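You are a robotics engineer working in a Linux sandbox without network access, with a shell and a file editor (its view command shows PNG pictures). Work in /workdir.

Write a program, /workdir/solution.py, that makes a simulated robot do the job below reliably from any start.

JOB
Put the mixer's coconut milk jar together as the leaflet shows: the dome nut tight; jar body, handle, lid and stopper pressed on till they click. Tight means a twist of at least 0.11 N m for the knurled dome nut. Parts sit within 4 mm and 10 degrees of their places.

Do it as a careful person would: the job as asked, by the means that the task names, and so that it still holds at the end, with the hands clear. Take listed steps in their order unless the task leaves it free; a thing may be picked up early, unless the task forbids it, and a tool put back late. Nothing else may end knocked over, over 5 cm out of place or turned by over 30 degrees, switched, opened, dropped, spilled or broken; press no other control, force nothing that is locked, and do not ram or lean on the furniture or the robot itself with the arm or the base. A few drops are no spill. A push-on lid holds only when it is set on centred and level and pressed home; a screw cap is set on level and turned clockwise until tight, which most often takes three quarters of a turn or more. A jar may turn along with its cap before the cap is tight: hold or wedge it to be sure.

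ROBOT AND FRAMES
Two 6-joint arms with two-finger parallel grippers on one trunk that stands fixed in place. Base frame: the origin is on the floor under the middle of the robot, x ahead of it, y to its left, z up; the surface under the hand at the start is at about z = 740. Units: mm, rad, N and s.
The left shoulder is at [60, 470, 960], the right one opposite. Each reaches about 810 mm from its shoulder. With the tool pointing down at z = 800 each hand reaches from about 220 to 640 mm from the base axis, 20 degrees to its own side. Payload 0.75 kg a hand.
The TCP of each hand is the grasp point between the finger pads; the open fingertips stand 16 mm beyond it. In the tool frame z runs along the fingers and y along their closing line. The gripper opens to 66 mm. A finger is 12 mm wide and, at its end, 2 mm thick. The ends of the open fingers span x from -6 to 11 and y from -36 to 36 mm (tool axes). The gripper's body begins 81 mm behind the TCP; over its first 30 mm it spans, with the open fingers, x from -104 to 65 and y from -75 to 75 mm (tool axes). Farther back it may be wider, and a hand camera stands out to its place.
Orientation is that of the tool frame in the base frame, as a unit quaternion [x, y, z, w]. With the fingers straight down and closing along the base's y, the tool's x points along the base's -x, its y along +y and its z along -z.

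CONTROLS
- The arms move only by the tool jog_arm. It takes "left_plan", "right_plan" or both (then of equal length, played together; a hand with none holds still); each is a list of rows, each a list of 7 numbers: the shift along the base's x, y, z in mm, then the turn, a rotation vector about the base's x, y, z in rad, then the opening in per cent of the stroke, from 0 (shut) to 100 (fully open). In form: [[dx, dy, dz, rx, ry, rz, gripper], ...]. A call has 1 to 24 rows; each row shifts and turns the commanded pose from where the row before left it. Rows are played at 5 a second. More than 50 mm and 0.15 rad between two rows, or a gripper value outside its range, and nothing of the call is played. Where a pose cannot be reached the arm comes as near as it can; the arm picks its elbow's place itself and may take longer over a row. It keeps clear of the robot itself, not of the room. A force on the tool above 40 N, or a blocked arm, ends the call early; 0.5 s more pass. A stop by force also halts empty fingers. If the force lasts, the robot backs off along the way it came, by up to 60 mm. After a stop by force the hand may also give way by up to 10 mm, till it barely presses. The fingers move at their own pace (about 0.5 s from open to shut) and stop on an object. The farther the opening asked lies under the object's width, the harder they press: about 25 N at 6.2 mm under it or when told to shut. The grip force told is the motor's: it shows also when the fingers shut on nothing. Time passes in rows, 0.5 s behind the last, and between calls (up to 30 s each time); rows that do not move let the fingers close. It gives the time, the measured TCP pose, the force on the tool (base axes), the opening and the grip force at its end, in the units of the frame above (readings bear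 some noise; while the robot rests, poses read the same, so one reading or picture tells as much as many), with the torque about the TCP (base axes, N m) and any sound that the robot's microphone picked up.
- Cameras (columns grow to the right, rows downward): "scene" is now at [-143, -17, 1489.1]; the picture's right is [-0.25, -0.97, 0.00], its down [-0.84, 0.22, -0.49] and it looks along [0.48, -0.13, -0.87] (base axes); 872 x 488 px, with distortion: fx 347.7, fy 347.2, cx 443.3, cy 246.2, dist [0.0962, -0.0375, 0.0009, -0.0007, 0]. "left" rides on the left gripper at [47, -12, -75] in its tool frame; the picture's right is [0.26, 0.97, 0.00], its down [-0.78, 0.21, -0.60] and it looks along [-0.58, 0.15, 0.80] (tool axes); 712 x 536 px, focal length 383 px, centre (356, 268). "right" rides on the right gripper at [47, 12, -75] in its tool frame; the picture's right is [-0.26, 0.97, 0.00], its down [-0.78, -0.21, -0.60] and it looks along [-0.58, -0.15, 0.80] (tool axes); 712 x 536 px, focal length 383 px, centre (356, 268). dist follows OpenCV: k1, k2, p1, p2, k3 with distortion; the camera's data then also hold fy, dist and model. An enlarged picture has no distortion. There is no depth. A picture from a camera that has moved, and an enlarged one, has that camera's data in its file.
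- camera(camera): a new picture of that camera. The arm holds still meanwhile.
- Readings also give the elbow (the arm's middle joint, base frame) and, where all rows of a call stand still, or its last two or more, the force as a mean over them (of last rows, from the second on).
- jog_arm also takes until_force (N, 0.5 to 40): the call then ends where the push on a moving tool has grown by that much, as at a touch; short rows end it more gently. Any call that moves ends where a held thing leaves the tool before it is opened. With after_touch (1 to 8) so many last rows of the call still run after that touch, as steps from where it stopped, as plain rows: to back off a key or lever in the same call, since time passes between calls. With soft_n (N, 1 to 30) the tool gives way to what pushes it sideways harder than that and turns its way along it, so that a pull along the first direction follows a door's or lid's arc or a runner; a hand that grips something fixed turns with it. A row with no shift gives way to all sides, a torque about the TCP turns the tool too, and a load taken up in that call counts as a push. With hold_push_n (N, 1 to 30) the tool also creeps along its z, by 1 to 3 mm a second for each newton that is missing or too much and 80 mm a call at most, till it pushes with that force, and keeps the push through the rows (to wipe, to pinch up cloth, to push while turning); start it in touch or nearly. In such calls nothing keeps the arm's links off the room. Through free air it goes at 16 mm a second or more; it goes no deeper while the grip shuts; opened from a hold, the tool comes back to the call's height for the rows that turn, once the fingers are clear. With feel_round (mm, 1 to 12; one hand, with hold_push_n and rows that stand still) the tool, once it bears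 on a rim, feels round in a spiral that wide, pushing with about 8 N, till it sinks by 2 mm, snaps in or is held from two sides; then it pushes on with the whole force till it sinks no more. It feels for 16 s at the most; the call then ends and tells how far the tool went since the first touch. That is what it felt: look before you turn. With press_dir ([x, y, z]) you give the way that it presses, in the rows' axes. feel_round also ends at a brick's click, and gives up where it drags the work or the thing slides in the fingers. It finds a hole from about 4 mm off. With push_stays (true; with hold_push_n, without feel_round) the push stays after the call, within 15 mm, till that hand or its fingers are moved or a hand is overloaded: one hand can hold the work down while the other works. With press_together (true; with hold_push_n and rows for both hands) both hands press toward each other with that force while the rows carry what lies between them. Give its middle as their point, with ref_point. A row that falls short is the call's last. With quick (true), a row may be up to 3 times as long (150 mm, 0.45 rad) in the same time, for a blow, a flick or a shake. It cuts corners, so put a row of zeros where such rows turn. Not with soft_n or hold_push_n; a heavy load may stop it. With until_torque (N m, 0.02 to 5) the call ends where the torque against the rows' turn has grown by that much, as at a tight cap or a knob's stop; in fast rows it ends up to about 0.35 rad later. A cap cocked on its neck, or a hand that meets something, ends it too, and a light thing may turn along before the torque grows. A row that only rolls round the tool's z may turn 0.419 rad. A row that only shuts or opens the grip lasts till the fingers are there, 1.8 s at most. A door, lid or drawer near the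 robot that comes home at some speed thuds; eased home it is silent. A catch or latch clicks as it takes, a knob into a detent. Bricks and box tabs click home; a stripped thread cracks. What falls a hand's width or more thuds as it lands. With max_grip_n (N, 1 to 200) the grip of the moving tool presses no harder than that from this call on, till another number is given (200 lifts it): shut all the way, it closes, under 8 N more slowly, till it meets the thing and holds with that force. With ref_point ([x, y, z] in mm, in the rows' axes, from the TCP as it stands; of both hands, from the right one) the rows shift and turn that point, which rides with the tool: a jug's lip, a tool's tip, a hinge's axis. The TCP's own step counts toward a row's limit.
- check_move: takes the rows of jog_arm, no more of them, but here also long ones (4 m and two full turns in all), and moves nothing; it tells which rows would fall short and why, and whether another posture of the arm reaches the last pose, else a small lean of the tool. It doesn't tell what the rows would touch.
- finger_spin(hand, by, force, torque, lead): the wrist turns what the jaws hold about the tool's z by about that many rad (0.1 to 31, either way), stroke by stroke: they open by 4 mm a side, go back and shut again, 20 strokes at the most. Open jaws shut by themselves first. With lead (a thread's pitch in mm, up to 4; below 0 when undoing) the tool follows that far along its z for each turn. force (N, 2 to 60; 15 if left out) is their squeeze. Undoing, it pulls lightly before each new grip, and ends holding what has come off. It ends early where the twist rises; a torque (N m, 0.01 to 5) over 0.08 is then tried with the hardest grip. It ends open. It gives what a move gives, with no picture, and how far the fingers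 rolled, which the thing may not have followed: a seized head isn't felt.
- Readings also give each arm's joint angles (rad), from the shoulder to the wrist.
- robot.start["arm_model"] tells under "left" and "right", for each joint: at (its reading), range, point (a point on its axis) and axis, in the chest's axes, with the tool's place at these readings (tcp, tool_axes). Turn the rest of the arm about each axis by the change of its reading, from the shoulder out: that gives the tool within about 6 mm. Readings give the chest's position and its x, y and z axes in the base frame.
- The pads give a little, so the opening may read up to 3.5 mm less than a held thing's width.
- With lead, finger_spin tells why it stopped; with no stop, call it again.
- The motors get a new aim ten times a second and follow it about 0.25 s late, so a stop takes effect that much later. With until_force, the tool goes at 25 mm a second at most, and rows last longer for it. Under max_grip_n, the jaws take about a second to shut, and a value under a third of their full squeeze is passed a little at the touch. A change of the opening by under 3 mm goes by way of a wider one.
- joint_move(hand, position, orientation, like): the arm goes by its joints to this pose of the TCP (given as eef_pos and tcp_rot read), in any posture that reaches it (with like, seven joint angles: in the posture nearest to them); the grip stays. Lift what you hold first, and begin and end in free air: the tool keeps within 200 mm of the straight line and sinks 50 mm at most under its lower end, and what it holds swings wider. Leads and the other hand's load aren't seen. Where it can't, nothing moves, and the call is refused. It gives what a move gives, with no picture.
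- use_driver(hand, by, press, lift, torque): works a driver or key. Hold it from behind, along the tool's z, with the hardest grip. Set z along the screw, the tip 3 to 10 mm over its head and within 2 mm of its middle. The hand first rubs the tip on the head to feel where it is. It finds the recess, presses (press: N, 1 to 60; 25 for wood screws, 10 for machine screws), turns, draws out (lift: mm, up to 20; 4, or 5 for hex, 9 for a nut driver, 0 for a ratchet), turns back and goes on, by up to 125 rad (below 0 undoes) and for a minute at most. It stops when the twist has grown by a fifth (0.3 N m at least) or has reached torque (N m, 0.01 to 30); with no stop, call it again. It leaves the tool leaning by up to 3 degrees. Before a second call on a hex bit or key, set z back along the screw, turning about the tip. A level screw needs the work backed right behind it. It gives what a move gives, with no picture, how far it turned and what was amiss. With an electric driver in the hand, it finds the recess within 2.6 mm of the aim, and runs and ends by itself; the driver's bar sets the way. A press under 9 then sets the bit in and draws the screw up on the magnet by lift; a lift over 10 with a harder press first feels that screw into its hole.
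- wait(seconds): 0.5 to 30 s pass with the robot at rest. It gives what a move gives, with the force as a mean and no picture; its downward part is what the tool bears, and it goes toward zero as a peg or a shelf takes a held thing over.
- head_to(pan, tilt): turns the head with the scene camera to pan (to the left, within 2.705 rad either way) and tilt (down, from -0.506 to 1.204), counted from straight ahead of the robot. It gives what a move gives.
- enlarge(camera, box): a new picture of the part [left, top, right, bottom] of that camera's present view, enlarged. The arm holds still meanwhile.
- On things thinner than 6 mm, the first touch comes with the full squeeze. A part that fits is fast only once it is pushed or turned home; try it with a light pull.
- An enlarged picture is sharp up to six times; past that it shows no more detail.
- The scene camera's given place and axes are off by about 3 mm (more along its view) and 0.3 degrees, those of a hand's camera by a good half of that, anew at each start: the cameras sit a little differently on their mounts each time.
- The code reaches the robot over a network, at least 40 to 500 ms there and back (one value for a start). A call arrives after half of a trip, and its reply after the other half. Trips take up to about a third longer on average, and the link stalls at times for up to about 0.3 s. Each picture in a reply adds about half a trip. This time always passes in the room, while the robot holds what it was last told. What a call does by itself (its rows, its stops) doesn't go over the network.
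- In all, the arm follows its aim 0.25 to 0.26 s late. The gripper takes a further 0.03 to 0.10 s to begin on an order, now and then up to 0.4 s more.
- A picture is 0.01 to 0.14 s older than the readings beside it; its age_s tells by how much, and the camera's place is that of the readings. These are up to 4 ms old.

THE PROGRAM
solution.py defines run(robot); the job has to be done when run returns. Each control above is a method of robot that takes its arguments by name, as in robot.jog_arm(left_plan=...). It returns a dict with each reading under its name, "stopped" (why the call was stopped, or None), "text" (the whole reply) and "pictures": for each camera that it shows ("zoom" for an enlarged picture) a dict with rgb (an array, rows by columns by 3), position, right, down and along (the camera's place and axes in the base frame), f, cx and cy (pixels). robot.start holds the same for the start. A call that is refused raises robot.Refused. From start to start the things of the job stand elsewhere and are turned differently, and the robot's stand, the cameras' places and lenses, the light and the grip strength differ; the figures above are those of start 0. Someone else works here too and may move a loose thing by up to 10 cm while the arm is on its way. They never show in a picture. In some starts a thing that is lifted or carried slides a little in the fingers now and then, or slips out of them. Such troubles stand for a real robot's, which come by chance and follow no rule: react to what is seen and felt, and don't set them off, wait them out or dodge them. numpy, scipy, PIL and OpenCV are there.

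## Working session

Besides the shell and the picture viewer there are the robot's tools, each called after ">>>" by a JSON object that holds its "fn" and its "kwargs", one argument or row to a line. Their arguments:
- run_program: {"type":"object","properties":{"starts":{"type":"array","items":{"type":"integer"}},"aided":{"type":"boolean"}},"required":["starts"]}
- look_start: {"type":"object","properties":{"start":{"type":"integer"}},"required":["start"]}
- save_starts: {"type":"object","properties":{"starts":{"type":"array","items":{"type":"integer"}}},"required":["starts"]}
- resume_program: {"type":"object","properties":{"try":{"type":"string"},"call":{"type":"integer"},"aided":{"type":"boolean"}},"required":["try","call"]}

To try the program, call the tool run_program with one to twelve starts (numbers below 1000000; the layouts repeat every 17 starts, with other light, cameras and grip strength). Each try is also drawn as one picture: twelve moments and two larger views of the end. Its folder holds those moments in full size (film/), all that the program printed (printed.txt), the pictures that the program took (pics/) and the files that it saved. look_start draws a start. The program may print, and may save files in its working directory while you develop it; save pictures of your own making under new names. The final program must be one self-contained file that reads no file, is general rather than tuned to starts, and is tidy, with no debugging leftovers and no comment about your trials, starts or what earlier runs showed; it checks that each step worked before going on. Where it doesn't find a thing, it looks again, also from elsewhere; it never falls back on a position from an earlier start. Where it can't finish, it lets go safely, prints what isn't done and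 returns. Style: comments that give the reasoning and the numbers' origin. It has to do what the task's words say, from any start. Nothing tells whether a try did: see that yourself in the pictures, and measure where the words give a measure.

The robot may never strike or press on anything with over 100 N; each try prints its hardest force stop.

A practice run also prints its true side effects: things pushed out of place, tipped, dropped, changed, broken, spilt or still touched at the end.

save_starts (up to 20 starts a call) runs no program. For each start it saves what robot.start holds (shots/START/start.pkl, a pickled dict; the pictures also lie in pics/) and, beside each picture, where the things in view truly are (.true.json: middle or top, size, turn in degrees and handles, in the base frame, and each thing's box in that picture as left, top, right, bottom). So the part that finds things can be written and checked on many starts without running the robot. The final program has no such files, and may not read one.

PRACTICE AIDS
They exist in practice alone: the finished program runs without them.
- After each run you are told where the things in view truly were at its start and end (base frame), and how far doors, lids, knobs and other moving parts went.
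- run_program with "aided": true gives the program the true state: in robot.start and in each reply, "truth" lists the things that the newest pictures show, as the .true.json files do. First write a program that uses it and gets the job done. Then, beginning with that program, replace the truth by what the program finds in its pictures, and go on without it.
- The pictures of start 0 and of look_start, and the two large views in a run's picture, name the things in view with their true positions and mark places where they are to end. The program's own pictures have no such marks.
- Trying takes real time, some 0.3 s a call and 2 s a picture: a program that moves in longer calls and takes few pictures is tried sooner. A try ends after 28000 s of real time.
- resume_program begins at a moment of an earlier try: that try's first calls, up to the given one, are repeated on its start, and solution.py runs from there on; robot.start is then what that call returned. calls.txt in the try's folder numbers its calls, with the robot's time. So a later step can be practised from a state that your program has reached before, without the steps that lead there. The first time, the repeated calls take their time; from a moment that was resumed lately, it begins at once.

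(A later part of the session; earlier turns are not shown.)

```bash
cd /workdir/dev; cat s70_work.py
```

```text
# ---------------------------------------------------------------------------
# Handling: look, take, carry, set down.
# ---------------------------------------------------------------------------
# The stretch of table on which the things may lie, and the head's pan and tilt that show it.
WORK_AREA = np.array([(x, y, z) for x in (200, 730) for y in (-700, 460) for z in (TABLE_Z, TABLE_Z + 120)])
HEAD_PAN, HEAD_TILT = -0.13, 0.85


def swivel(camera, picture, shift):
    """Turn a camera so that what it should see moves by shift pixels."""
    camera.pose = camera.pose @ pose(R=rot(np.array([shift[1], -shift[0], 0]) / picture.f))


def ball(centre, radius):
    return centre + radius * np.vstack([np.eye(3), -np.eye(3)])


class Handler:
    def __init__(self, robot):
        self.link, self.scene = Link(robot), Scene()
        self.arms = self.link.arms
        self.link.turn_head(HEAD_PAN, HEAD_TILT)

    # ----- looking

    def holding(self):
        return any(arm.hold for arm in self.arms)

    def hands(self):
        return [thing for arm in self.arms for thing in arm.solids()]

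    def align_head(self, picture):
        """The hands' pictures have the last word on where things are: fit the head's own place to them."""
        head, hiding = self.link.head, self.scene.known() + self.hands()
        fixed = [part for part in self.scene.known() if isinstance(part.carriers()[-1], Part) and part.name != "leaflet"]
        if fixed:
            swivel(head, picture, best_shift(picture, fixed, hiding, 0.012 * picture.f)[0])
            fit([picture], fixed, hiding, {head: (head.pose, spread(4, 0.1))}, (8, 5, 3))

    def survey(self):
        """With both hands out of the way, find out from the head what lies where."""
        for arm in self.arms:
            self.park(arm)
        picture = self.link.mosaic(WORK_AREA, (3, 2))
        self.align_head(picture)
        self.scene.survey(picture)

    def look(self, arm, close=None, seek=None, head=False):
        """Fit the hand's pose and all things in view to its camera's picture; tells how well each agrees.

        close is a part to enlarge as well (with head, also from there); seek one that may be 14 mm off.
        """
        scene, camera = self.scene, arm.camera
        pictures = [self.link.picture(arm)]
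        if close is not None:
            pictures.append(self.link.close_up(arm, close.centre() + 1.25 * (close.cloud() - close.centre())))
        wide, prior = pictures[0], arm.camera_prior()
        things, hiding = scene.known(), scene.known() + self.hands()
        variances = np.diag(prior[1])
        doubt = 2.2 * wide.f * np.sqrt(variances[3:].max() + variances[:3].max() / 200 ** 2)
        if doubt > 14:
            swivel(camera, wide, best_shift(wide, [t for t in things if camera not in t.carriers()], hiding, min(doubt, 60))[0])
        counts = np.bincount(Edges(wide, things, hiding).owner, minlength=len(things))
        if head:
            pictures.append(self.link.close_up(None, ball(close.centre(), close.radius + 30)))
            self.align_head(pictures[-1])
            counts += np.bincount(Edges(pictures[-1], things, hiding).owner, minlength=len(things))
        things = [thing for thing, count in zip(things, counts) if count > 3 or thing is seek]
        priors = {c: (c.pose, c.spread) for thing in things for c in thing.carriers() if isinstance(c, Part)}
        priors[camera] = prior
        shares, spreads = fit([wide], things, hiding, priors, (30, 20, 12, 7, 4, 3) if doubt > 14 else (14, 8, 4, 3))
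        if seek is not None:
            middle = seek.centre()
            shift, _ = best_shift(wide, scene.group(seek), hiding, 14 * wide.f / norm(middle - camera.pose[:3, 3]))
            found = shifted(seek.world(), wide.point_at(wide.pixel_of(middle) + shift, middle[2]) - middle)
            self.reconsider(seek, [seek.pose @ inv(seek.world()) @ found], pictures, 0.03)
            priors[seek] = (seek.pose, seek.spread)
        if head:
            priors[self.link.head] = (self.link.head.pose, spread(2, 0.05))
            if arm.hold:
                self.sight_hand(arm, pictures[-1], spreads[camera] + 0.2 * prior[1])
        if seek is not None or close is not None:
            shares, spreads = fit(pictures, things, hiding, priors, (16, 10, 6, 4, 3) if head else (8, 5, 3))
        arm.learn(prior, spreads[camera])
        self.pictures = pictures
        return shares

    def sight_hand(self, arm, picture, covariance):
        """A large part in hand hides much from the hand's camera. If the head sees the hand far from its place, move it there."""
        things, hiding = arm.fingers + [arm.hold.part], self.scene.known() + self.hands()
        pad, head = apply(arm.tool, PAD), picture.camera.pose
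        scale = picture.f / norm(pad - head[:3, 3])
        (_, near_merit), (shift, merit) = (best_shift(picture, things, hiding, reach * scale) for reach in (2, 18))
        if merit > 1.2 * near_merit:
            H = head[:3, :2].T @ lever(pad - arm.camera.pose[:3, 3])[:3]
            arm.camera.pose = moved(arm.camera.pose, covariance @ H.T @ np.linalg.solve(H @ covariance @ H.T, shift / scale))

    def reconsider(self, part, starts, pictures, lead=0.12):
        """Fit a part from its pose and from some others; tells whether one of those agreed better by lead, and was taken."""
        results = []
        for part.pose in [part.pose] + starts:
            shares, _ = fit(pictures, self.scene.group(part), self.scene.known() + self.hands(),
                            {part: (part.pose, part.spread)}, (14, 8, 4, 3))
            results.append((overall(shares) + lead * (not results), part.pose))
        part.pose = max(results, key=lambda result: result[0])[1]
        return part.pose is not results[0][1]

    @staticmethod
    def expect(shares, part):
        """Raise a setback if enough of a part should show, and does not."""
        share, count = shares.get(part, (1, 0))
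        if count > 12 and share < 0.7 * part.least_share:
            raise Setback("the %s is not where it was" % part.name)

    def colours(self, picture, wide, without):
        colours = Colours(picture, wide)
        for thing in self.scene.known() + self.hands():
            if without not in thing.carriers():
                colours.explain(thing)
        return colours

    def view(self, target, distance, without=()):
        """Bring an empty hand's camera to bear on a point; gives that arm."""
        arm, q = viewpoint(self.scene, [arm for arm in self.arms if arm.hold is None], target, distance, without)
        arm.opening = STROKE
        self.travel(arm, q)
        self.look(arm)
        return arm

    def inspect(self, part):
        """From the head alone it is hard to tell how a part lies: judge that anew, from close by as well. Gives the arm that looked."""
        if part.pose is None:
            self.hunt(part)
        place = part.centre()
        arm = self.view(place, 165 + part.radius, self.scene.group(part))
        around = ball(place, 1.2 * part.radius + 18)
        wide, near, far = self.link.picture(arm), self.link.close_up(arm, around), self.link.close_up(None, around)
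        self.align_head(far)
        self.scene.search(part, self.colours(near, wide, part), far, self.hands())
        if part.pose is None:
            part.refuted.append(place)
            raise Setback("the %s is not where it was" % part.name)
        part.refuted = []
        return arm

    def hunt(self, part):
        """The head cannot see a part: look for it with the hands' cameras, all over the table."""
        for y, x in ((y, x) for y in (-120, 80, -320, 260, -520) for x in (540, 340)):
            try:
                wide = self.link.picture(self.view(np.array([x, y, TABLE_Z]), 330))
            except Setback:
                continue
            self.scene.search(part, self.colours(wide, None, part), hands=self.hands())
            if part.pose is not None:
                return
        raise Setback("the %s is nowhere to be seen" % part.name)

    # ----- moving

    def park(self, arm):
        """Take a hand out of the other's way and out of the head camera's view."""
        goal = inverse(arm.side, pose([340, -490 * arm.side - 30, 1060], TOOL_DOWN))
        if np.abs(arm.q - goal)[:3].max() > 0.1:
            arm.follow(plan_route(self.scene, arm, goal))

    def travel(self, arm, goal):
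        for other in self.arms:
            if other is not arm:
                self.park(other)
        arm.follow(plan_route(self.scene, arm, goal))

    @staticmethod
    def aim(arm, goal, point, tolerance):
        """Bring a point of the tool frame to within tolerance mm of its place, seen from above."""
        for _ in range(4):
            here = apply(arm.tool, point)
            miss, turn = apply(goal, point) - here, rotvec(inv(arm.tool) @ goal)
            if norm(miss[:2]) > 3.5 or abs(miss[2]) > 2.5 or norm(turn[:2]) > 2.5 * DEG:
                arm.line(goal)
            elif norm(miss[:2]) > tolerance or abs(turn[2]) > 1.5 * DEG:
                arm.nudge(here, miss, turn[2])
            else:
                break

    def take(self, move):
        """Take a part from where it lies, or from the other hand."""
        arm, part = move.arm, move.part
        giver = next((other for other in self.arms if other.hold), None)

        def above(height):
            return backed(part.world() @ move.grip, height)

        arm.opening = move.opening
        if giver:
            self.check_hold(giver)
            # Each hand's pose has an error of its own.
            part.spread = spread(5, 4)
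            arm.follow(plan_route(self.scene, arm, arm.joints_for(above(85))))
        else:
            part.pose = move.start
            self.travel(arm, facing(arm.side, raised(arm.side, arm.joints_for(above(40)), 70), part.centre()))
        self.expect(self.look(arm, close=part, seek=part), part)
        arm.line(above(30))
        self.expect(self.look(arm), part)
        self.aim(arm, above(30), PAD, 1.5)
        arm.line(above(0), pace=12)
        self.expect(self.look(arm), part)
        self.aim(arm, above(0), PAD, 0.8)
        arm.grip(0)
        # The pads give, and the body's flaring wall reads wider than it is.
        if not max(move.width - 4, 0.7) < arm.width < move.width + 5:
            arm.grip(move.opening)
            self.back_off(arm)
            raise Setback("the fingers missed the " + part.name)
        taken_from, pad = part.world(), apply(inv(arm.mount), PAD)
        part.ride_with(arm.camera)
        # It may slide a little in the pads, and swivel about them.
        from_pad, gripped = lever(part.pose[:3, 3] - pad), part.pose
        part.spread, arm.hold = from_pad @ spread(1.5, 2.5) @ from_pad.T, move
        if giver:
            giver.hold = None
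            giver.grip(giver.width + 18)
            giver.line(backed(giver.tool, 70), pace=15)
        else:
            arm.line(shifted(arm.tool, EZ * move.lift), pace=15)
        self.check_hold(arm)
        # A part that has lost a third of its bite would not stay in the fingers on the way.
        if not giver and arm.mount[2, :3] @ (apply(part.pose @ inv(gripped), pad) - pad) > 5.5:
            arm.line(self.tool_for(arm, taken_from), pace=6, free=False)
            self.let_go(arm)
            raise Setback("the %s slid in the fingers" % part.name)

    def check_hold(self, arm):
        """Measure how a part sits in the fingers; if it has slid, try its likely new places."""
        part = arm.hold.part
        # The hand's own camera sees too little of these to tell their tilt, and they hide from it what is below.
        before, head = part.pose, part.name in ("sleeve", "body", "handle", "lid")
        shares = self.look(arm, close=part, head=head)
        if shares.get(part, (0, 0))[0] < part.least_share + 0.2:
            pad = inv(arm.mount) @ pose(PAD)
            slides = [pose((x, 0, z), rot(EY * turn * DEG)) for x in (-5, 0, 5) for z in (-5, 0, 5) for turn in (-12, 0, 12)]
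            slides += [pose(R=rot(heading(way) * 6 * DEG)) for way in np.arange(6) * 60 * DEG]
            if self.reconsider(part, [pad @ slide @ inv(pad) @ before for slide in slides], self.pictures[::2], 0.07):
                shares = self.look(arm, close=part, head=head)
        self.expect(shares, part)
        return shares

    @staticmethod
    def tool_for(arm, goal):
        """The tool pose that puts the held part at the goal pose."""
        return goal @ inv(arm.hold.part.world()) @ arm.tool

    def let_go(self, arm):
        """Ease off any push, open the fingers a little and draw them back."""
        move = arm.hold
        arm.follow([arm.q], free=False)
        move.part.ride_with(None)
        arm.hold = None
        arm.grip(move.release)
        self.back_off(arm)

    @staticmethod
    def back_off(arm):
        arm.line(backed(arm.tool, 30), pace=15)
        arm.follow(arm.swing(arm.q, raised(arm.side, arm.q, 40)))

    def set_down(self, move):
        arm, part = move.arm, move.part
        self.check_hold(arm)
        arm.line(self.tool_for(arm, shifted(move.goal, -EZ * 1.5)), pace=6, free=False)
        self.let_go(arm)
        self.scene.settle(part, arm.camera.pose[:3, 3])

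    def fetch(self, part, goals, goal_costs=0.0, fitting=True, seen=False):
        """Get a part in hand and over one of the goals, setting it down for a new grip where need be; gives the last Move."""
        for _ in range(7):
            if not (seen or self.holding() or self.scene.is_pegged(part)):
                self.inspect(part)
            moves, seen = Planner(self.scene, self.arms, part).plan(goals(), goal_costs, fitting)[0], False
            for move in moves:
                if move.arm.hold:
                    move.arm.hold = move
                else:
                    self.take(move)
                self.travel(move.arm, move.arm.joints_for(self.tool_for(move.arm, shifted(move.goal, EZ * move.drop))))
                if move.final:
                    return move
                if not move.in_air:
                    self.set_down(move)
                    break
        raise Setback("the %s will not lie so that a hand can take it" % part.name)

    def recover(self):
        """After a setback: get the hands clear, then see anew what lies where."""
        for arm in self.arms:
            if arm.hold is not None and arm.width < max(arm.hold.width - 6, 0.7):
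                arm.hold.part.pose = arm.hold.part.rides_with = arm.hold = None
            if arm.hold is not None:
                part = arm.hold.part
                rise = Room(self.scene, self.scene.group(part)).rise_to_clear(part.cloud()) + 15
                if rise > 5:
                    arm.line(shifted(arm.tool, EZ * rise), pace=10)
            elif min(Room(self.scene).clearance(arm.tool, hand_shape(arm.width))) < 18:
                if arm.opening < arm.width - 1:
                    arm.grip(min(arm.width + 12, STROKE))
                self.back_off(arm)
        self.survey()
```

```bash
cd /workdir/dev; cat s60_plan.py
```

```text
# ---------------------------------------------------------------------------
# Planning: which hand takes a part how, where there is room, and by which way.
# ---------------------------------------------------------------------------
def shell(xs, ys, zs, spacing=10.0):
    """Points on the faces of a box."""
    lines = [np.linspace(low, high, int((high - low) / spacing) + 2) for low, high in (xs, ys, zs)]
    grid = np.stack(np.meshgrid(*lines), axis=-1).reshape(-1, 3)
    return grid[np.any((grid == grid.min(axis=0)) | (grid == grid.max(axis=0)), axis=1)]


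def finger_points():
    """Points round one shut finger, from its sections (z, least x, greatest x, thickness)."""
    sections = np.array([(-81, -28, 31, 29), (-52, -28, 31, 29), (-42, -23, 22, 28), (-20, -15, 17, 19), (16.7, -2, 9, 1)])
    rings = []
    for z in (16.7, 13, 9, 5, 0, -6, -13, -20, -28, -36, -44, -52, -61, -71):
        low, high, thickness = (np.interp(z, sections[:, 0], sections[:, k]) for k in (1, 2, 3))
        ring_ = shell((low, high), (0.07 * max(-z, 0), thickness), (z - 99, z + 99), 5.0 if z > -10 else 9.0)
        rings.append(np.unique(ring_[np.abs(ring_[:, 2] - z) < 98][:, :2], axis=0) @ np.eye(2, 3) + EZ * z)
    return np.vstack(rings)


HAND_POINTS = np.vstack([shell(*spans, spacing) for spans, spacing in zip(HAND_BOXES, (10, 14, 14, 10, 18))])
FINGER_POINTS = finger_points()
HEAD = np.array([-143.0, 0.0, 1490.0])
TOOL_DOWN = np.diag([-1.0, 1.0, -1.0])


def hand_shape(opening):
    """Points on the hand, and the room that each needs: the farther from the fingertips, the less sure its place."""
    finger_ = FINGER_POINTS + EY * opening / 2
    points = np.vstack([finger_, finger_ * [1, -1, 1], HAND_POINTS])
    return points, np.minimum(0.5 + 0.07 * (PAD[2] - points[:, 2]), 9.0)


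class Room:
    """Some of the scene's things, as obstacles."""
    AMPLE = 30.0

    def __init__(self, scene, without=()):
        self.scene = scene
        clouds = [part.cloud()[part.materials != WOOD] for part in scene.known() if part not in without]
        self.points = np.vstack(clouds + [np.zeros((1, 3))])
        self.tree = cKDTree(self.points)

    def distance(self, points):
        return np.minimum(self.tree.query(points, distance_upper_bound=self.AMPLE)[0], self.AMPLE)

    def clearance(self, tool, shape):
        """The room to spare between the obstacles and a shape that rides with the tool, and under it."""
        points, margins = apply(tool, shape[0]), shape[1]
        return np.min(self.distance(points) - margins), np.min(points[:, 2] - self.scene.ground(points) - margins)

    def rise_to_clear(self, cloud):
        """How far something must go straight up to be above all that stands in it or within 12 mm of it."""
        def cells(points):
            return tuple(np.clip((points[:, :2] + [0, 900]) // 4, 0, 449).astype(int).T)

        heights = np.full((450, 450), TABLE_Z, np.float32)
        np.maximum.at(heights, cells(self.points), self.points[:, 2])
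        return float(np.max(cv2.dilate(heights, np.ones((7, 7)))[cells(cloud)] - cloud[:, 2]))


class Grips:
    """All the ways to take one part: tool poses in its frame, each with the width held and a cost."""

    def __init__(self, name):
        # fitting_costs is what a grip costs besides, if the part is to be fitted with it.
        self.poses, self.widths, self.fitting_costs = [], [], []
        round_ = np.arange(0, 360, 15) * DEG
        if name in ("bush", "spacer", "nut", "lid", "stopper"):
            height, width, bite = {"bush": (4.5, 25, 4), "spacer": (4.5, 18.7, 4), "nut": (8, 24.6, 5.5),
                                   "lid": (22, 37.6, 7), "stopper": (24, 19.6, 5.5)}[name]
            for angle in round_:
                # The nut is turned by rolling the tool, so it belongs on the tool's axis.
                self._add(EZ * height, heading(angle), width, bite, ahead=0.5 if name == "nut" else PAD[0])
            for sign in (1, -1) if name == "stopper" else ():
                # A stopper that lies has its knob under its flange.
                self._add(EZ * 12.5, sign * EY, 38, 6, fitting_cost=np.inf)
        elif "beater" in name:
            four = name.startswith("four")
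            for angle in (45, 135, 225, 315) if four else (90, 270):
                self._add(EZ * 4.5, heading(angle * DEG), 25 if four else 18.5, 4, range(-20, 21, 10) if four else range(-40, 41, 10))
        elif name == "handle":
            # Only a grip right over the peg guides it well enough. One on its side is taken across its bar, or along its peg.
            for sign in (1, -1):
                self._add((9, 0, 79), sign * EY, 19.6, 5)
                self._add((43.3, 0, 50), sign * EY, 21.2, 7, fitting_cost=np.inf)
                self._add((6, 0, 70.2), sign * EZ, 31.5, 5, fitting_cost=np.inf)
                for height in (30, 46):
                    self._add((43.3, 0, height), sign * EX, 15.5, 6, fitting_cost=np.inf)
        else:
            # Rings too wide for the gripper are pinched by their wall.
            radius, height, width, bite, flare = {"foot": (51, 39.5, 7.5, 6.5, 0), "gasket": (42.7, 5.5, 7, 2.5, 0),
                                                  "sleeve": (35.6, 90, 3.2, 10, 0), "body": (57, 96, 3, 11, 0.131)}[name]
            for k, sign in np.ndindex(24, 2):
                out = heading(round_[k])
                closing = (-1) ** sign * unit(out - flare * EZ)
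                self._add(radius * out + EZ * height, closing, width, bite, range(-50, 51, 10))
                # A tube that has fallen over is taken aslant, at either end. Only a short bite then fits its curved wall.
                for z, leans in ((4, (130, 145, 215, 230)), (height + 5, (-50, 50))) if name in ("sleeve", "body") and k % 2 else ():
                    self._add((radius + flare * (z - height)) * out + EZ * z, closing, width, 6, leans, fitting_cost=np.inf)
        self.poses, self.widths, self.fitting_costs = np.array(self.poses), np.array(self.widths), np.array(self.fitting_costs)
        # What the hand's camera cannot see of a part, it cannot steer.
        points = Part(name).points[::20]
        seen = np.array([apply(inv(grip @ MOUNTS["right"]), points) for grip in self.poses])
        self.costs = 8 * np.mean(seen[..., 1] < -0.68 * seen[..., 2], axis=1)
        if name in ("nut", "gasket"):
            # A leaning fingertip would meet the foot's wall before the gasket is inside it.
            self.fitting_costs[-self.poses[:, 2, 2] < np.cos((15 if name == "gasket" else 5) * DEG)] = np.inf
        elif name == "handle":
            # From straight above its tilt does not show.
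            eyes_x = (self.poses @ MOUNTS["right"])[:, 0, 3]
            self.fitting_costs += 4.0 * (np.abs(eyes_x - 22) < 45)

    def _add(self, contact, closing, width, bite, leans=range(-170, 171, 10), ahead=PAD[0], fitting_cost=0.0):
        """Grips that close along one line through the contact, with the fingertips bite mm beyond it."""
        down = unit(closing * closing[2] - EZ) if abs(closing[2]) < 1 else EX
        upright = np.c_[np.cross(closing, down), closing, down]
        for R in turns(closing, np.array(leans) * DEG) @ upright:
            self.poses.append(pose(contact - R @ [ahead, 0, PAD[2] - bite], R))
            self.widths.append(width)
            self.fitting_costs.append(fitting_cost)


GRIPS = {name: Grips(name) for name in SHAPES if name not in FURNITURE}
# How much wider than a part the fingers stand to take it, and to let it go.
TAKING, RELEASING = 18.0, 8.0


class Move:
    """A plan to take a part from one pose to another with one grip. It ends at a goal (final), in the air or on the table."""

    def __init__(self, arm, part, index, start, goal, lift, drop, final, in_air):
        self.arm, self.part, self.index, self.start, self.goal = arm, part, index, start, goal
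        self.lift, self.drop, self.final, self.in_air = lift, drop, final, in_air
        grips = GRIPS[part.name]
        self.grip, self.width = grips.poses[index], grips.widths[index]
        self.opening, self.release = self.width + TAKING, self.width + RELEASING


class Planner:
    """Finds the cheapest chain of moves that brings a part to one of some goal poses.

    Where no grip suits both ends, because the part lies on its side or only the
    other arm reaches it, the chain leads over rests on the table or from hand to hand.
    """
    MOVE_COST = 7.0

    def __init__(self, scene, arms, part):
        self.scene, self.arms, self.part, self.grips = scene, arms, part, GRIPS[part.name]
        group = scene.group(part)
        self.room = Room(scene, without=group)
        self.own = np.vstack([apply(inv(part.world()) @ p.world(), p.points) for p in group])
        self.own_tree = cKDTree(self.own)
        self.shapes = {width + gap: hand_shape(width + gap) for width in set(self.grips.widths) for gap in (0, RELEASING, TAKING)}
        self.fouled, self.checked = {}, {}
        self.holder = next((arm for arm in arms if arm.hold is not None and arm.hold.part is part), None)

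    def rise(self, T):
        """How far above a pose the part is free to move sideways."""
        return max(self.room.rise_to_clear(apply(T, self.own)), 12) + 14

    def posture_costs(self, poses, rise, lean_scale):
        """For poses that differ by turn and place only: the cost of each arm and grip, obstacles aside."""
        costs = np.full((len(poses), len(self.arms), len(self.grips.poses)), np.inf, np.float32)
        tools = poses[0] @ self.grips.poses
        lean = np.arccos(np.clip(-tools[:, 2, 2], -1, 1))
        points, margins = self.shapes[max(self.shapes)]
        lowest = (tools[:, 2, :3] @ points.T - margins).min(axis=1) + tools[:, 2, 3]
        ground = min(apply(poses[0], self.own)[:, 2].min(), self.scene.ground(poses[0, :3, 3]))
        usable = np.flatnonzero((lean < 95 * DEG) & (lowest > ground - 2))
        tools = poses[:, None] @ self.grips.poses[usable]
        above = tools + rise * np.outer(np.eye(4)[2], np.eye(4)[3])
        for k, arm in enumerate(self.arms):
            costs[:, k, usable] = (np.maximum(awkwardness(inverse(arm.side, tools)), 0.7 * awkwardness(inverse(arm.side, above)))
                                   + (lean[usable] / lean_scale) ** 2 + self.grips.costs[usable])
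        return costs

    def crowding(self, T, index, gap=TAKING):
        """What it costs that things are near a hand which comes down to this grip; inf if it would touch."""
        grip, width = self.grips.poses[index], self.grips.widths[index]
        shape = self.shapes[width + gap]
        if index not in self.fouled:
            points, margins = self.shapes[width + TAKING]
            self.fouled[index] = np.min(self.own_tree.query(apply(grip, points), distance_upper_bound=10)[0] - 0.5 * margins) < 1
        tool = T @ grip
        key = ((tool[:3] * [20, 20, 20, 1] + 0.01).round().astype(int).tobytes(), width + gap)
        if key not in self.checked and not self.fouled[index]:
            spare, over_ground = self.room.clearance(tool, shape)
            # The open hand comes and goes along its fingers; the shut one lifts and lowers the part.
            for other, on_way in ((backed(tool, 14), shape), (backed(tool, 30), shape), (shifted(tool, EZ * 22), self.shapes[width])):
                spare = min(spare, self.room.clearance(other, on_way)[0]) if spare > 0 else spare
            # A part that is in hand has to go somewhere, even if a fingertip then touches the table.
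            sunk = over_ground < (-3 if self.holder and self.holder.hold.index == index else -0.3)
            self.checked[key] = np.inf if spare <= 0 or sunk else (max(8 - spare, 0) / 4) ** 2
        return np.inf if self.fouled[index] else self.checked[key]

    def rests(self):
        """For each way up that the part can be set down: its poses at some roomy sites, turned every way."""
        families = []
        for up in SET_DOWN.get(self.part.name, [EZ]):
            R = turn_between(up, EZ)
            middle, cloud = R @ self.part.middle, self.own @ R.T
            lying, chosen = pose([-middle[0], -middle[1], -cloud[:, 2].min()], R), []
            radii, low = np.linalg.norm((cloud - middle)[:, :2], axis=1), cloud[:, 2] < cloud[:, 2].min() + BOARD_TOP
            sites, spare = free_sites(self.scene, radii.max(), radii[low].max(), self.scene.group(self.part))
            far = np.max([np.linalg.norm((sites - shoulder(side))[:, :2], axis=1) for side in (1, -1)], axis=0)
            # First some sites that both arms reach, then those with the most room.
            for costs, count in ((0.5 * far - np.minimum(spare, 35), 8), (0.1 * far - np.minimum(spare, 60), 20)):
                for site in sites[np.argsort(costs)]:
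                    if len(chosen) < count and all(norm(site - other) > 45 for other in chosen):
                        chosen.append(site)
            if chosen:
                families.append(np.array([pose(site, yaw) @ lying for site in chosen for yaw in turns(EZ, np.arange(12) * 30 * DEG)]))
        return families

    def starts(self):
        """The part's pose. A round one may be taken to lie any way about its axis: one with its y level, or any if it stands."""
        T = self.part.world()
        if self.part.period or self.part.rides_with is not None:
            return [T]
        spins = np.arange(12) * 30 * DEG if T[2, 2] < -0.9 else [0]
        return [T @ pose(R=rot(EZ * (np.arctan2(T[2, 1], T[2, 0]) + spin))) for spin in spins]

    def handovers(self):
        """The handle alone has room for two hands: poses in the air, and for each the grips' costs and the arm that gives.

        One hand holds its bar from the side and the other takes its top from
        above. Both lean in by 45 degrees, which keeps them 30 mm apart or more.
        """
        along, on_bar = self.grips.poses[:, 2, 2], np.isin(self.grips.widths, (15.5, 21.2))
        giving, taking = on_bar & (along > -0.2) & (along < 0.6), np.isfinite(self.grips.fitting_costs) & (along < -0.9)
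        for k, arm in enumerate(self.arms if self.part.name == "handle" else []):
            for R in rot(-EX * arm.side * 45 * DEG) @ turns(EZ, np.arange(4) * 90 * DEG):
                T = pose([380, 0, 970] - R @ self.part.middle, R)
                costs = self.posture_costs(T[None], 30, 45 * DEG)[0]
                costs[k, ~giving] = costs[1 - k, ~taking] = np.inf
                yield T, np.where(costs < 4, costs, np.inf), k

    def plan(self, goals, goal_costs=0.0, fitting=True):
        """The Moves of the cheapest chain, and its cost. fitting is false where the goals are on the table."""
        starts = self.starts()
        poses, first = np.array(starts + list(goals)), len(starts)
        ends = len(poses)
        costs = np.concatenate([self.posture_costs(T[None], self.rise(T), 26 * DEG) for T in starts]
                               + [self.posture_costs(poses[first:], self.rise(poses[first]), (20 if fitting else 26) * DEG)])
        costs[first:] += self.grips.fitting_costs if fitting else 0
        costs[costs > 25] = np.inf
        values, givers = np.r_[np.full(first, np.inf), np.ones(ends - first) * goal_costs], {}
        for node, index in zip(*np.nonzero(np.isfinite(costs).any(axis=1))):
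            costs[node, :, index] += self.crowding(poses[node], index, TAKING if node < first else RELEASING)
        if self.holder:
            costs[0] = np.inf
            costs[0, self.arms.index(self.holder), self.holder.hold.index] = 0
        chain, cost = self._cheapest(costs, values, first, givers)
        if cost > 2 * self.MOVE_COST + np.min(values):
            for T, in_air, giver in self.handovers():
                givers[len(poses)] = giver
                poses, costs = np.concatenate([poses, [T]]), np.concatenate([costs, [in_air]])
            for family in self.rests():
                poses, costs = np.concatenate([poses, family]), np.concatenate([costs, self.posture_costs(family, 30, 26 * DEG)])
            values, done = np.r_[values, np.full(len(poses) - ends, np.inf)], set()
            # Obstacles at the rests are costly to check, so that is done only for the chain that is ahead.
            while True:
                chain, cost = self._cheapest(costs, values, first, givers)
                unchecked = {(node, index) for a, _, index, b in chain for node in (a, b) if node >= ends} - done
                if not unchecked:
                    break
                for node, index in unchecked:
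                    crowding = self.crowding(poses[node], index)
                    costs[slice(None) if self.fouled[index] else node, :, index] += crowding
                done |= unchecked
        if not chain:
            raise Setback("no hand has a way to bring the %s to its place" % self.part.name)
        return [Move(self.arms[k], self.part, index, poses[a], poses[b], self.rise(poses[a]), self.rise(poses[b]), b < ends, b in givers)
                for a, k, index, b in chain], cost

    def _cheapest(self, costs, values, starts, givers):
        """Work back from the goals, a move at a time; gives (from, arm, grip, to) for each move from one of the first poses."""
        rounds, best = [], ([], np.inf)
        for _ in range(5):
            if best[1] < (len(rounds) + 1) * self.MOVE_COST:
                break
            landing = costs + values[:, None, None].astype(np.float32)
            for node, k in givers.items():
                landing[node, 1 - k] = np.inf
            taking = costs + landing.min(axis=0)
            for node, k in givers.items():
                taking[node, k] = np.inf
            rounds.append((taking.reshape(len(costs), -1).argmin(axis=1), landing.argmin(axis=0)))
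            values = taking.min(axis=(1, 2)) + self.MOVE_COST
            node = values[:starts].argmin()
            if values[node] < best[1]:
                chain, cost = [], values[node]
                for holds, targets in rounds[::-1]:
                    k, index = divmod(holds[node], costs.shape[2])
                    chain.append((node, k, index, targets[k, index]))
                    node = targets[k, index]
                best = (chain, cost)
        return best


def plan_route(scene, arm, goal):
    """Joint angles, row by row, to a goal posture: as low as leaves the hand and its load 20 mm of room."""
    load = scene.group(arm.hold.part) if arm.hold else []
    room, (points, margins) = Room(scene, without=load), hand_shape(arm.width)
    for part in load:
        cloud = apply(inv(arm.tool), part.cloud()[::len(part.points) // 400 + 1])
        points, margins = np.vstack([points, cloud]), np.r_[margins, np.full(len(cloud), 2.0)]

    def spare(q):
        return np.array(room.clearance(forward(arm.side, q + arm.error[:6]), (points, margins)))

    ends = [arm.q, goal]
    heights, spares = [forward(arm.side, q)[2, 3] for q in ends], [spare(q) for q in ends]
    best = (-np.inf, None)
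    for level in min(heights) + np.array([0, 20, 45, 75, 110, 150, 200, 260]):
        corners = [ends[0]] + [raised(arm.side, q, level - z) for q, z in zip(ends, heights)] + [ends[1]]
        legs = [arm.swing(a, b) for a, b in zip(corners, corners[1:])]
        path = np.array([arm.q] + [q for leg in legs for q in leg])
        fine = np.array([a + (b - a) * share for a, b in zip(path, path[1:]) for share in (0.33, 0.67, 1)])
        # Near its ends a way cannot have more room than they have.
        places = np.array([forward(arm.side, q)[:3, 3] for q in fine])
        needed = np.min([s - 4 + 0.15 * np.linalg.norm(places - forward(arm.side, q)[:3, 3], axis=1, keepdims=True)
                         for q, s in zip(ends, spares)], axis=0)
        worst = np.min([spare(q) for q in fine] - np.minimum(needed, 20))
        if worst > best[0] + 1:
            best = (worst, path[1:])
        if worst >= 0:
            break
    if best[0] < -14:
        raise Setback("there is no free way for the %s arm" % arm.name)
    return best[1]


def free_sites(scene, radius, base, without):
    """Places on the table or a board where a thing with these radii would stand flat, with the room left round it at each."""
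    grid = np.stack(np.meshgrid(np.arange(scene.edge + base + 25, 620, 12.0), np.arange(-480, 330, 12.0), 0.0), axis=-1).reshape(-1, 3)
    rim = grid[:, None] + (base + 10) * turns(EZ, np.arange(24) * 15 * DEG)[:, :, 0]
    grid[:, 2] = scene.ground(grid)
    flat = np.all(scene.ground(rim) == grid[:, 2:], axis=1)
    spare = cKDTree(Room(scene, without).points[:, :2]).query(grid[:, :2])[0] - radius
    keep = flat & (spare > 10)
    return grid[keep], spare[keep]


def best_posture(scene, arms, tools_for, costs, opening, spare):
    """Of the tool poses that tools_for gives for each arm, the cheapest with room to spare; as (arm, joint angles)."""
    room, shape, options = Room(scene), hand_shape(opening), []
    for arm in arms:
        tools = tools_for(arm)
        qs = inverse(arm.side, tools)
        sums = costs + awkwardness(qs) + 0.1 * np.abs(qs - arm.q).sum(axis=1) + 2 * (1 + tools[:, 2, 2])
        options += [option for option in zip(sums, [arm] * len(qs), qs, tools) if np.isfinite(option[0])]
    for _, arm, q, tool in sorted(options, key=lambda option: option[0]):
        if min(room.clearance(tool, shape)) > spare:
            return arm, q
    raise Setback("no free hand can get there")


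def viewpoint(scene, arms, target, distance, without=()):
    """An arm and a posture from which its camera sees a point, and from another side than the head does."""
    sights = (turns(EZ, np.arange(12) * 30 * DEG)[:, None] @ turns(EY, np.array([15, 30, 45]) * DEG) @ -EZ).reshape(-1, 3)
    room, cameras, costs = Room(scene, without), [], []
    for sight in sights:
        hidden = np.mean(room.distance(target - np.outer(np.arange(30, distance, 10), sight)) < 15)
        for roll in turns(EZ, np.arange(12) * 30 * DEG):
            # The target is put 8 degrees above the picture's middle, clear of the fingers.
            cameras.append(pose(target - distance * sight, turn_between(EZ, sight) @ roll @ rot(-EX * 8 * DEG)))
            costs.append(20 * hidden + 2 * max(sight @ unit(target - HEAD), 0.6))
    return best_posture(scene, arms, lambda arm: np.array(cameras) @ inv(arm.mount), np.array(costs), STROKE, 20)


def upright_over(scene, arms, point, opening):
    """An arm and a posture with the fingertips at a point and level. The more a hand leans, the less surely it pushes straight down."""
    leans = np.tile(np.arange(-30, 31, 10), 24)
    Rs = turns(EZ, np.repeat(np.arange(24) * 15 * DEG, 7)) @ turns(EY, leans * DEG) @ TOOL_DOWN
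    tools = np.array([pose(point - R @ PAD, R) for R in Rs])
    return best_posture(scene, arms, lambda arm: tools, (leans / 8) ** 2, opening, 8)
```

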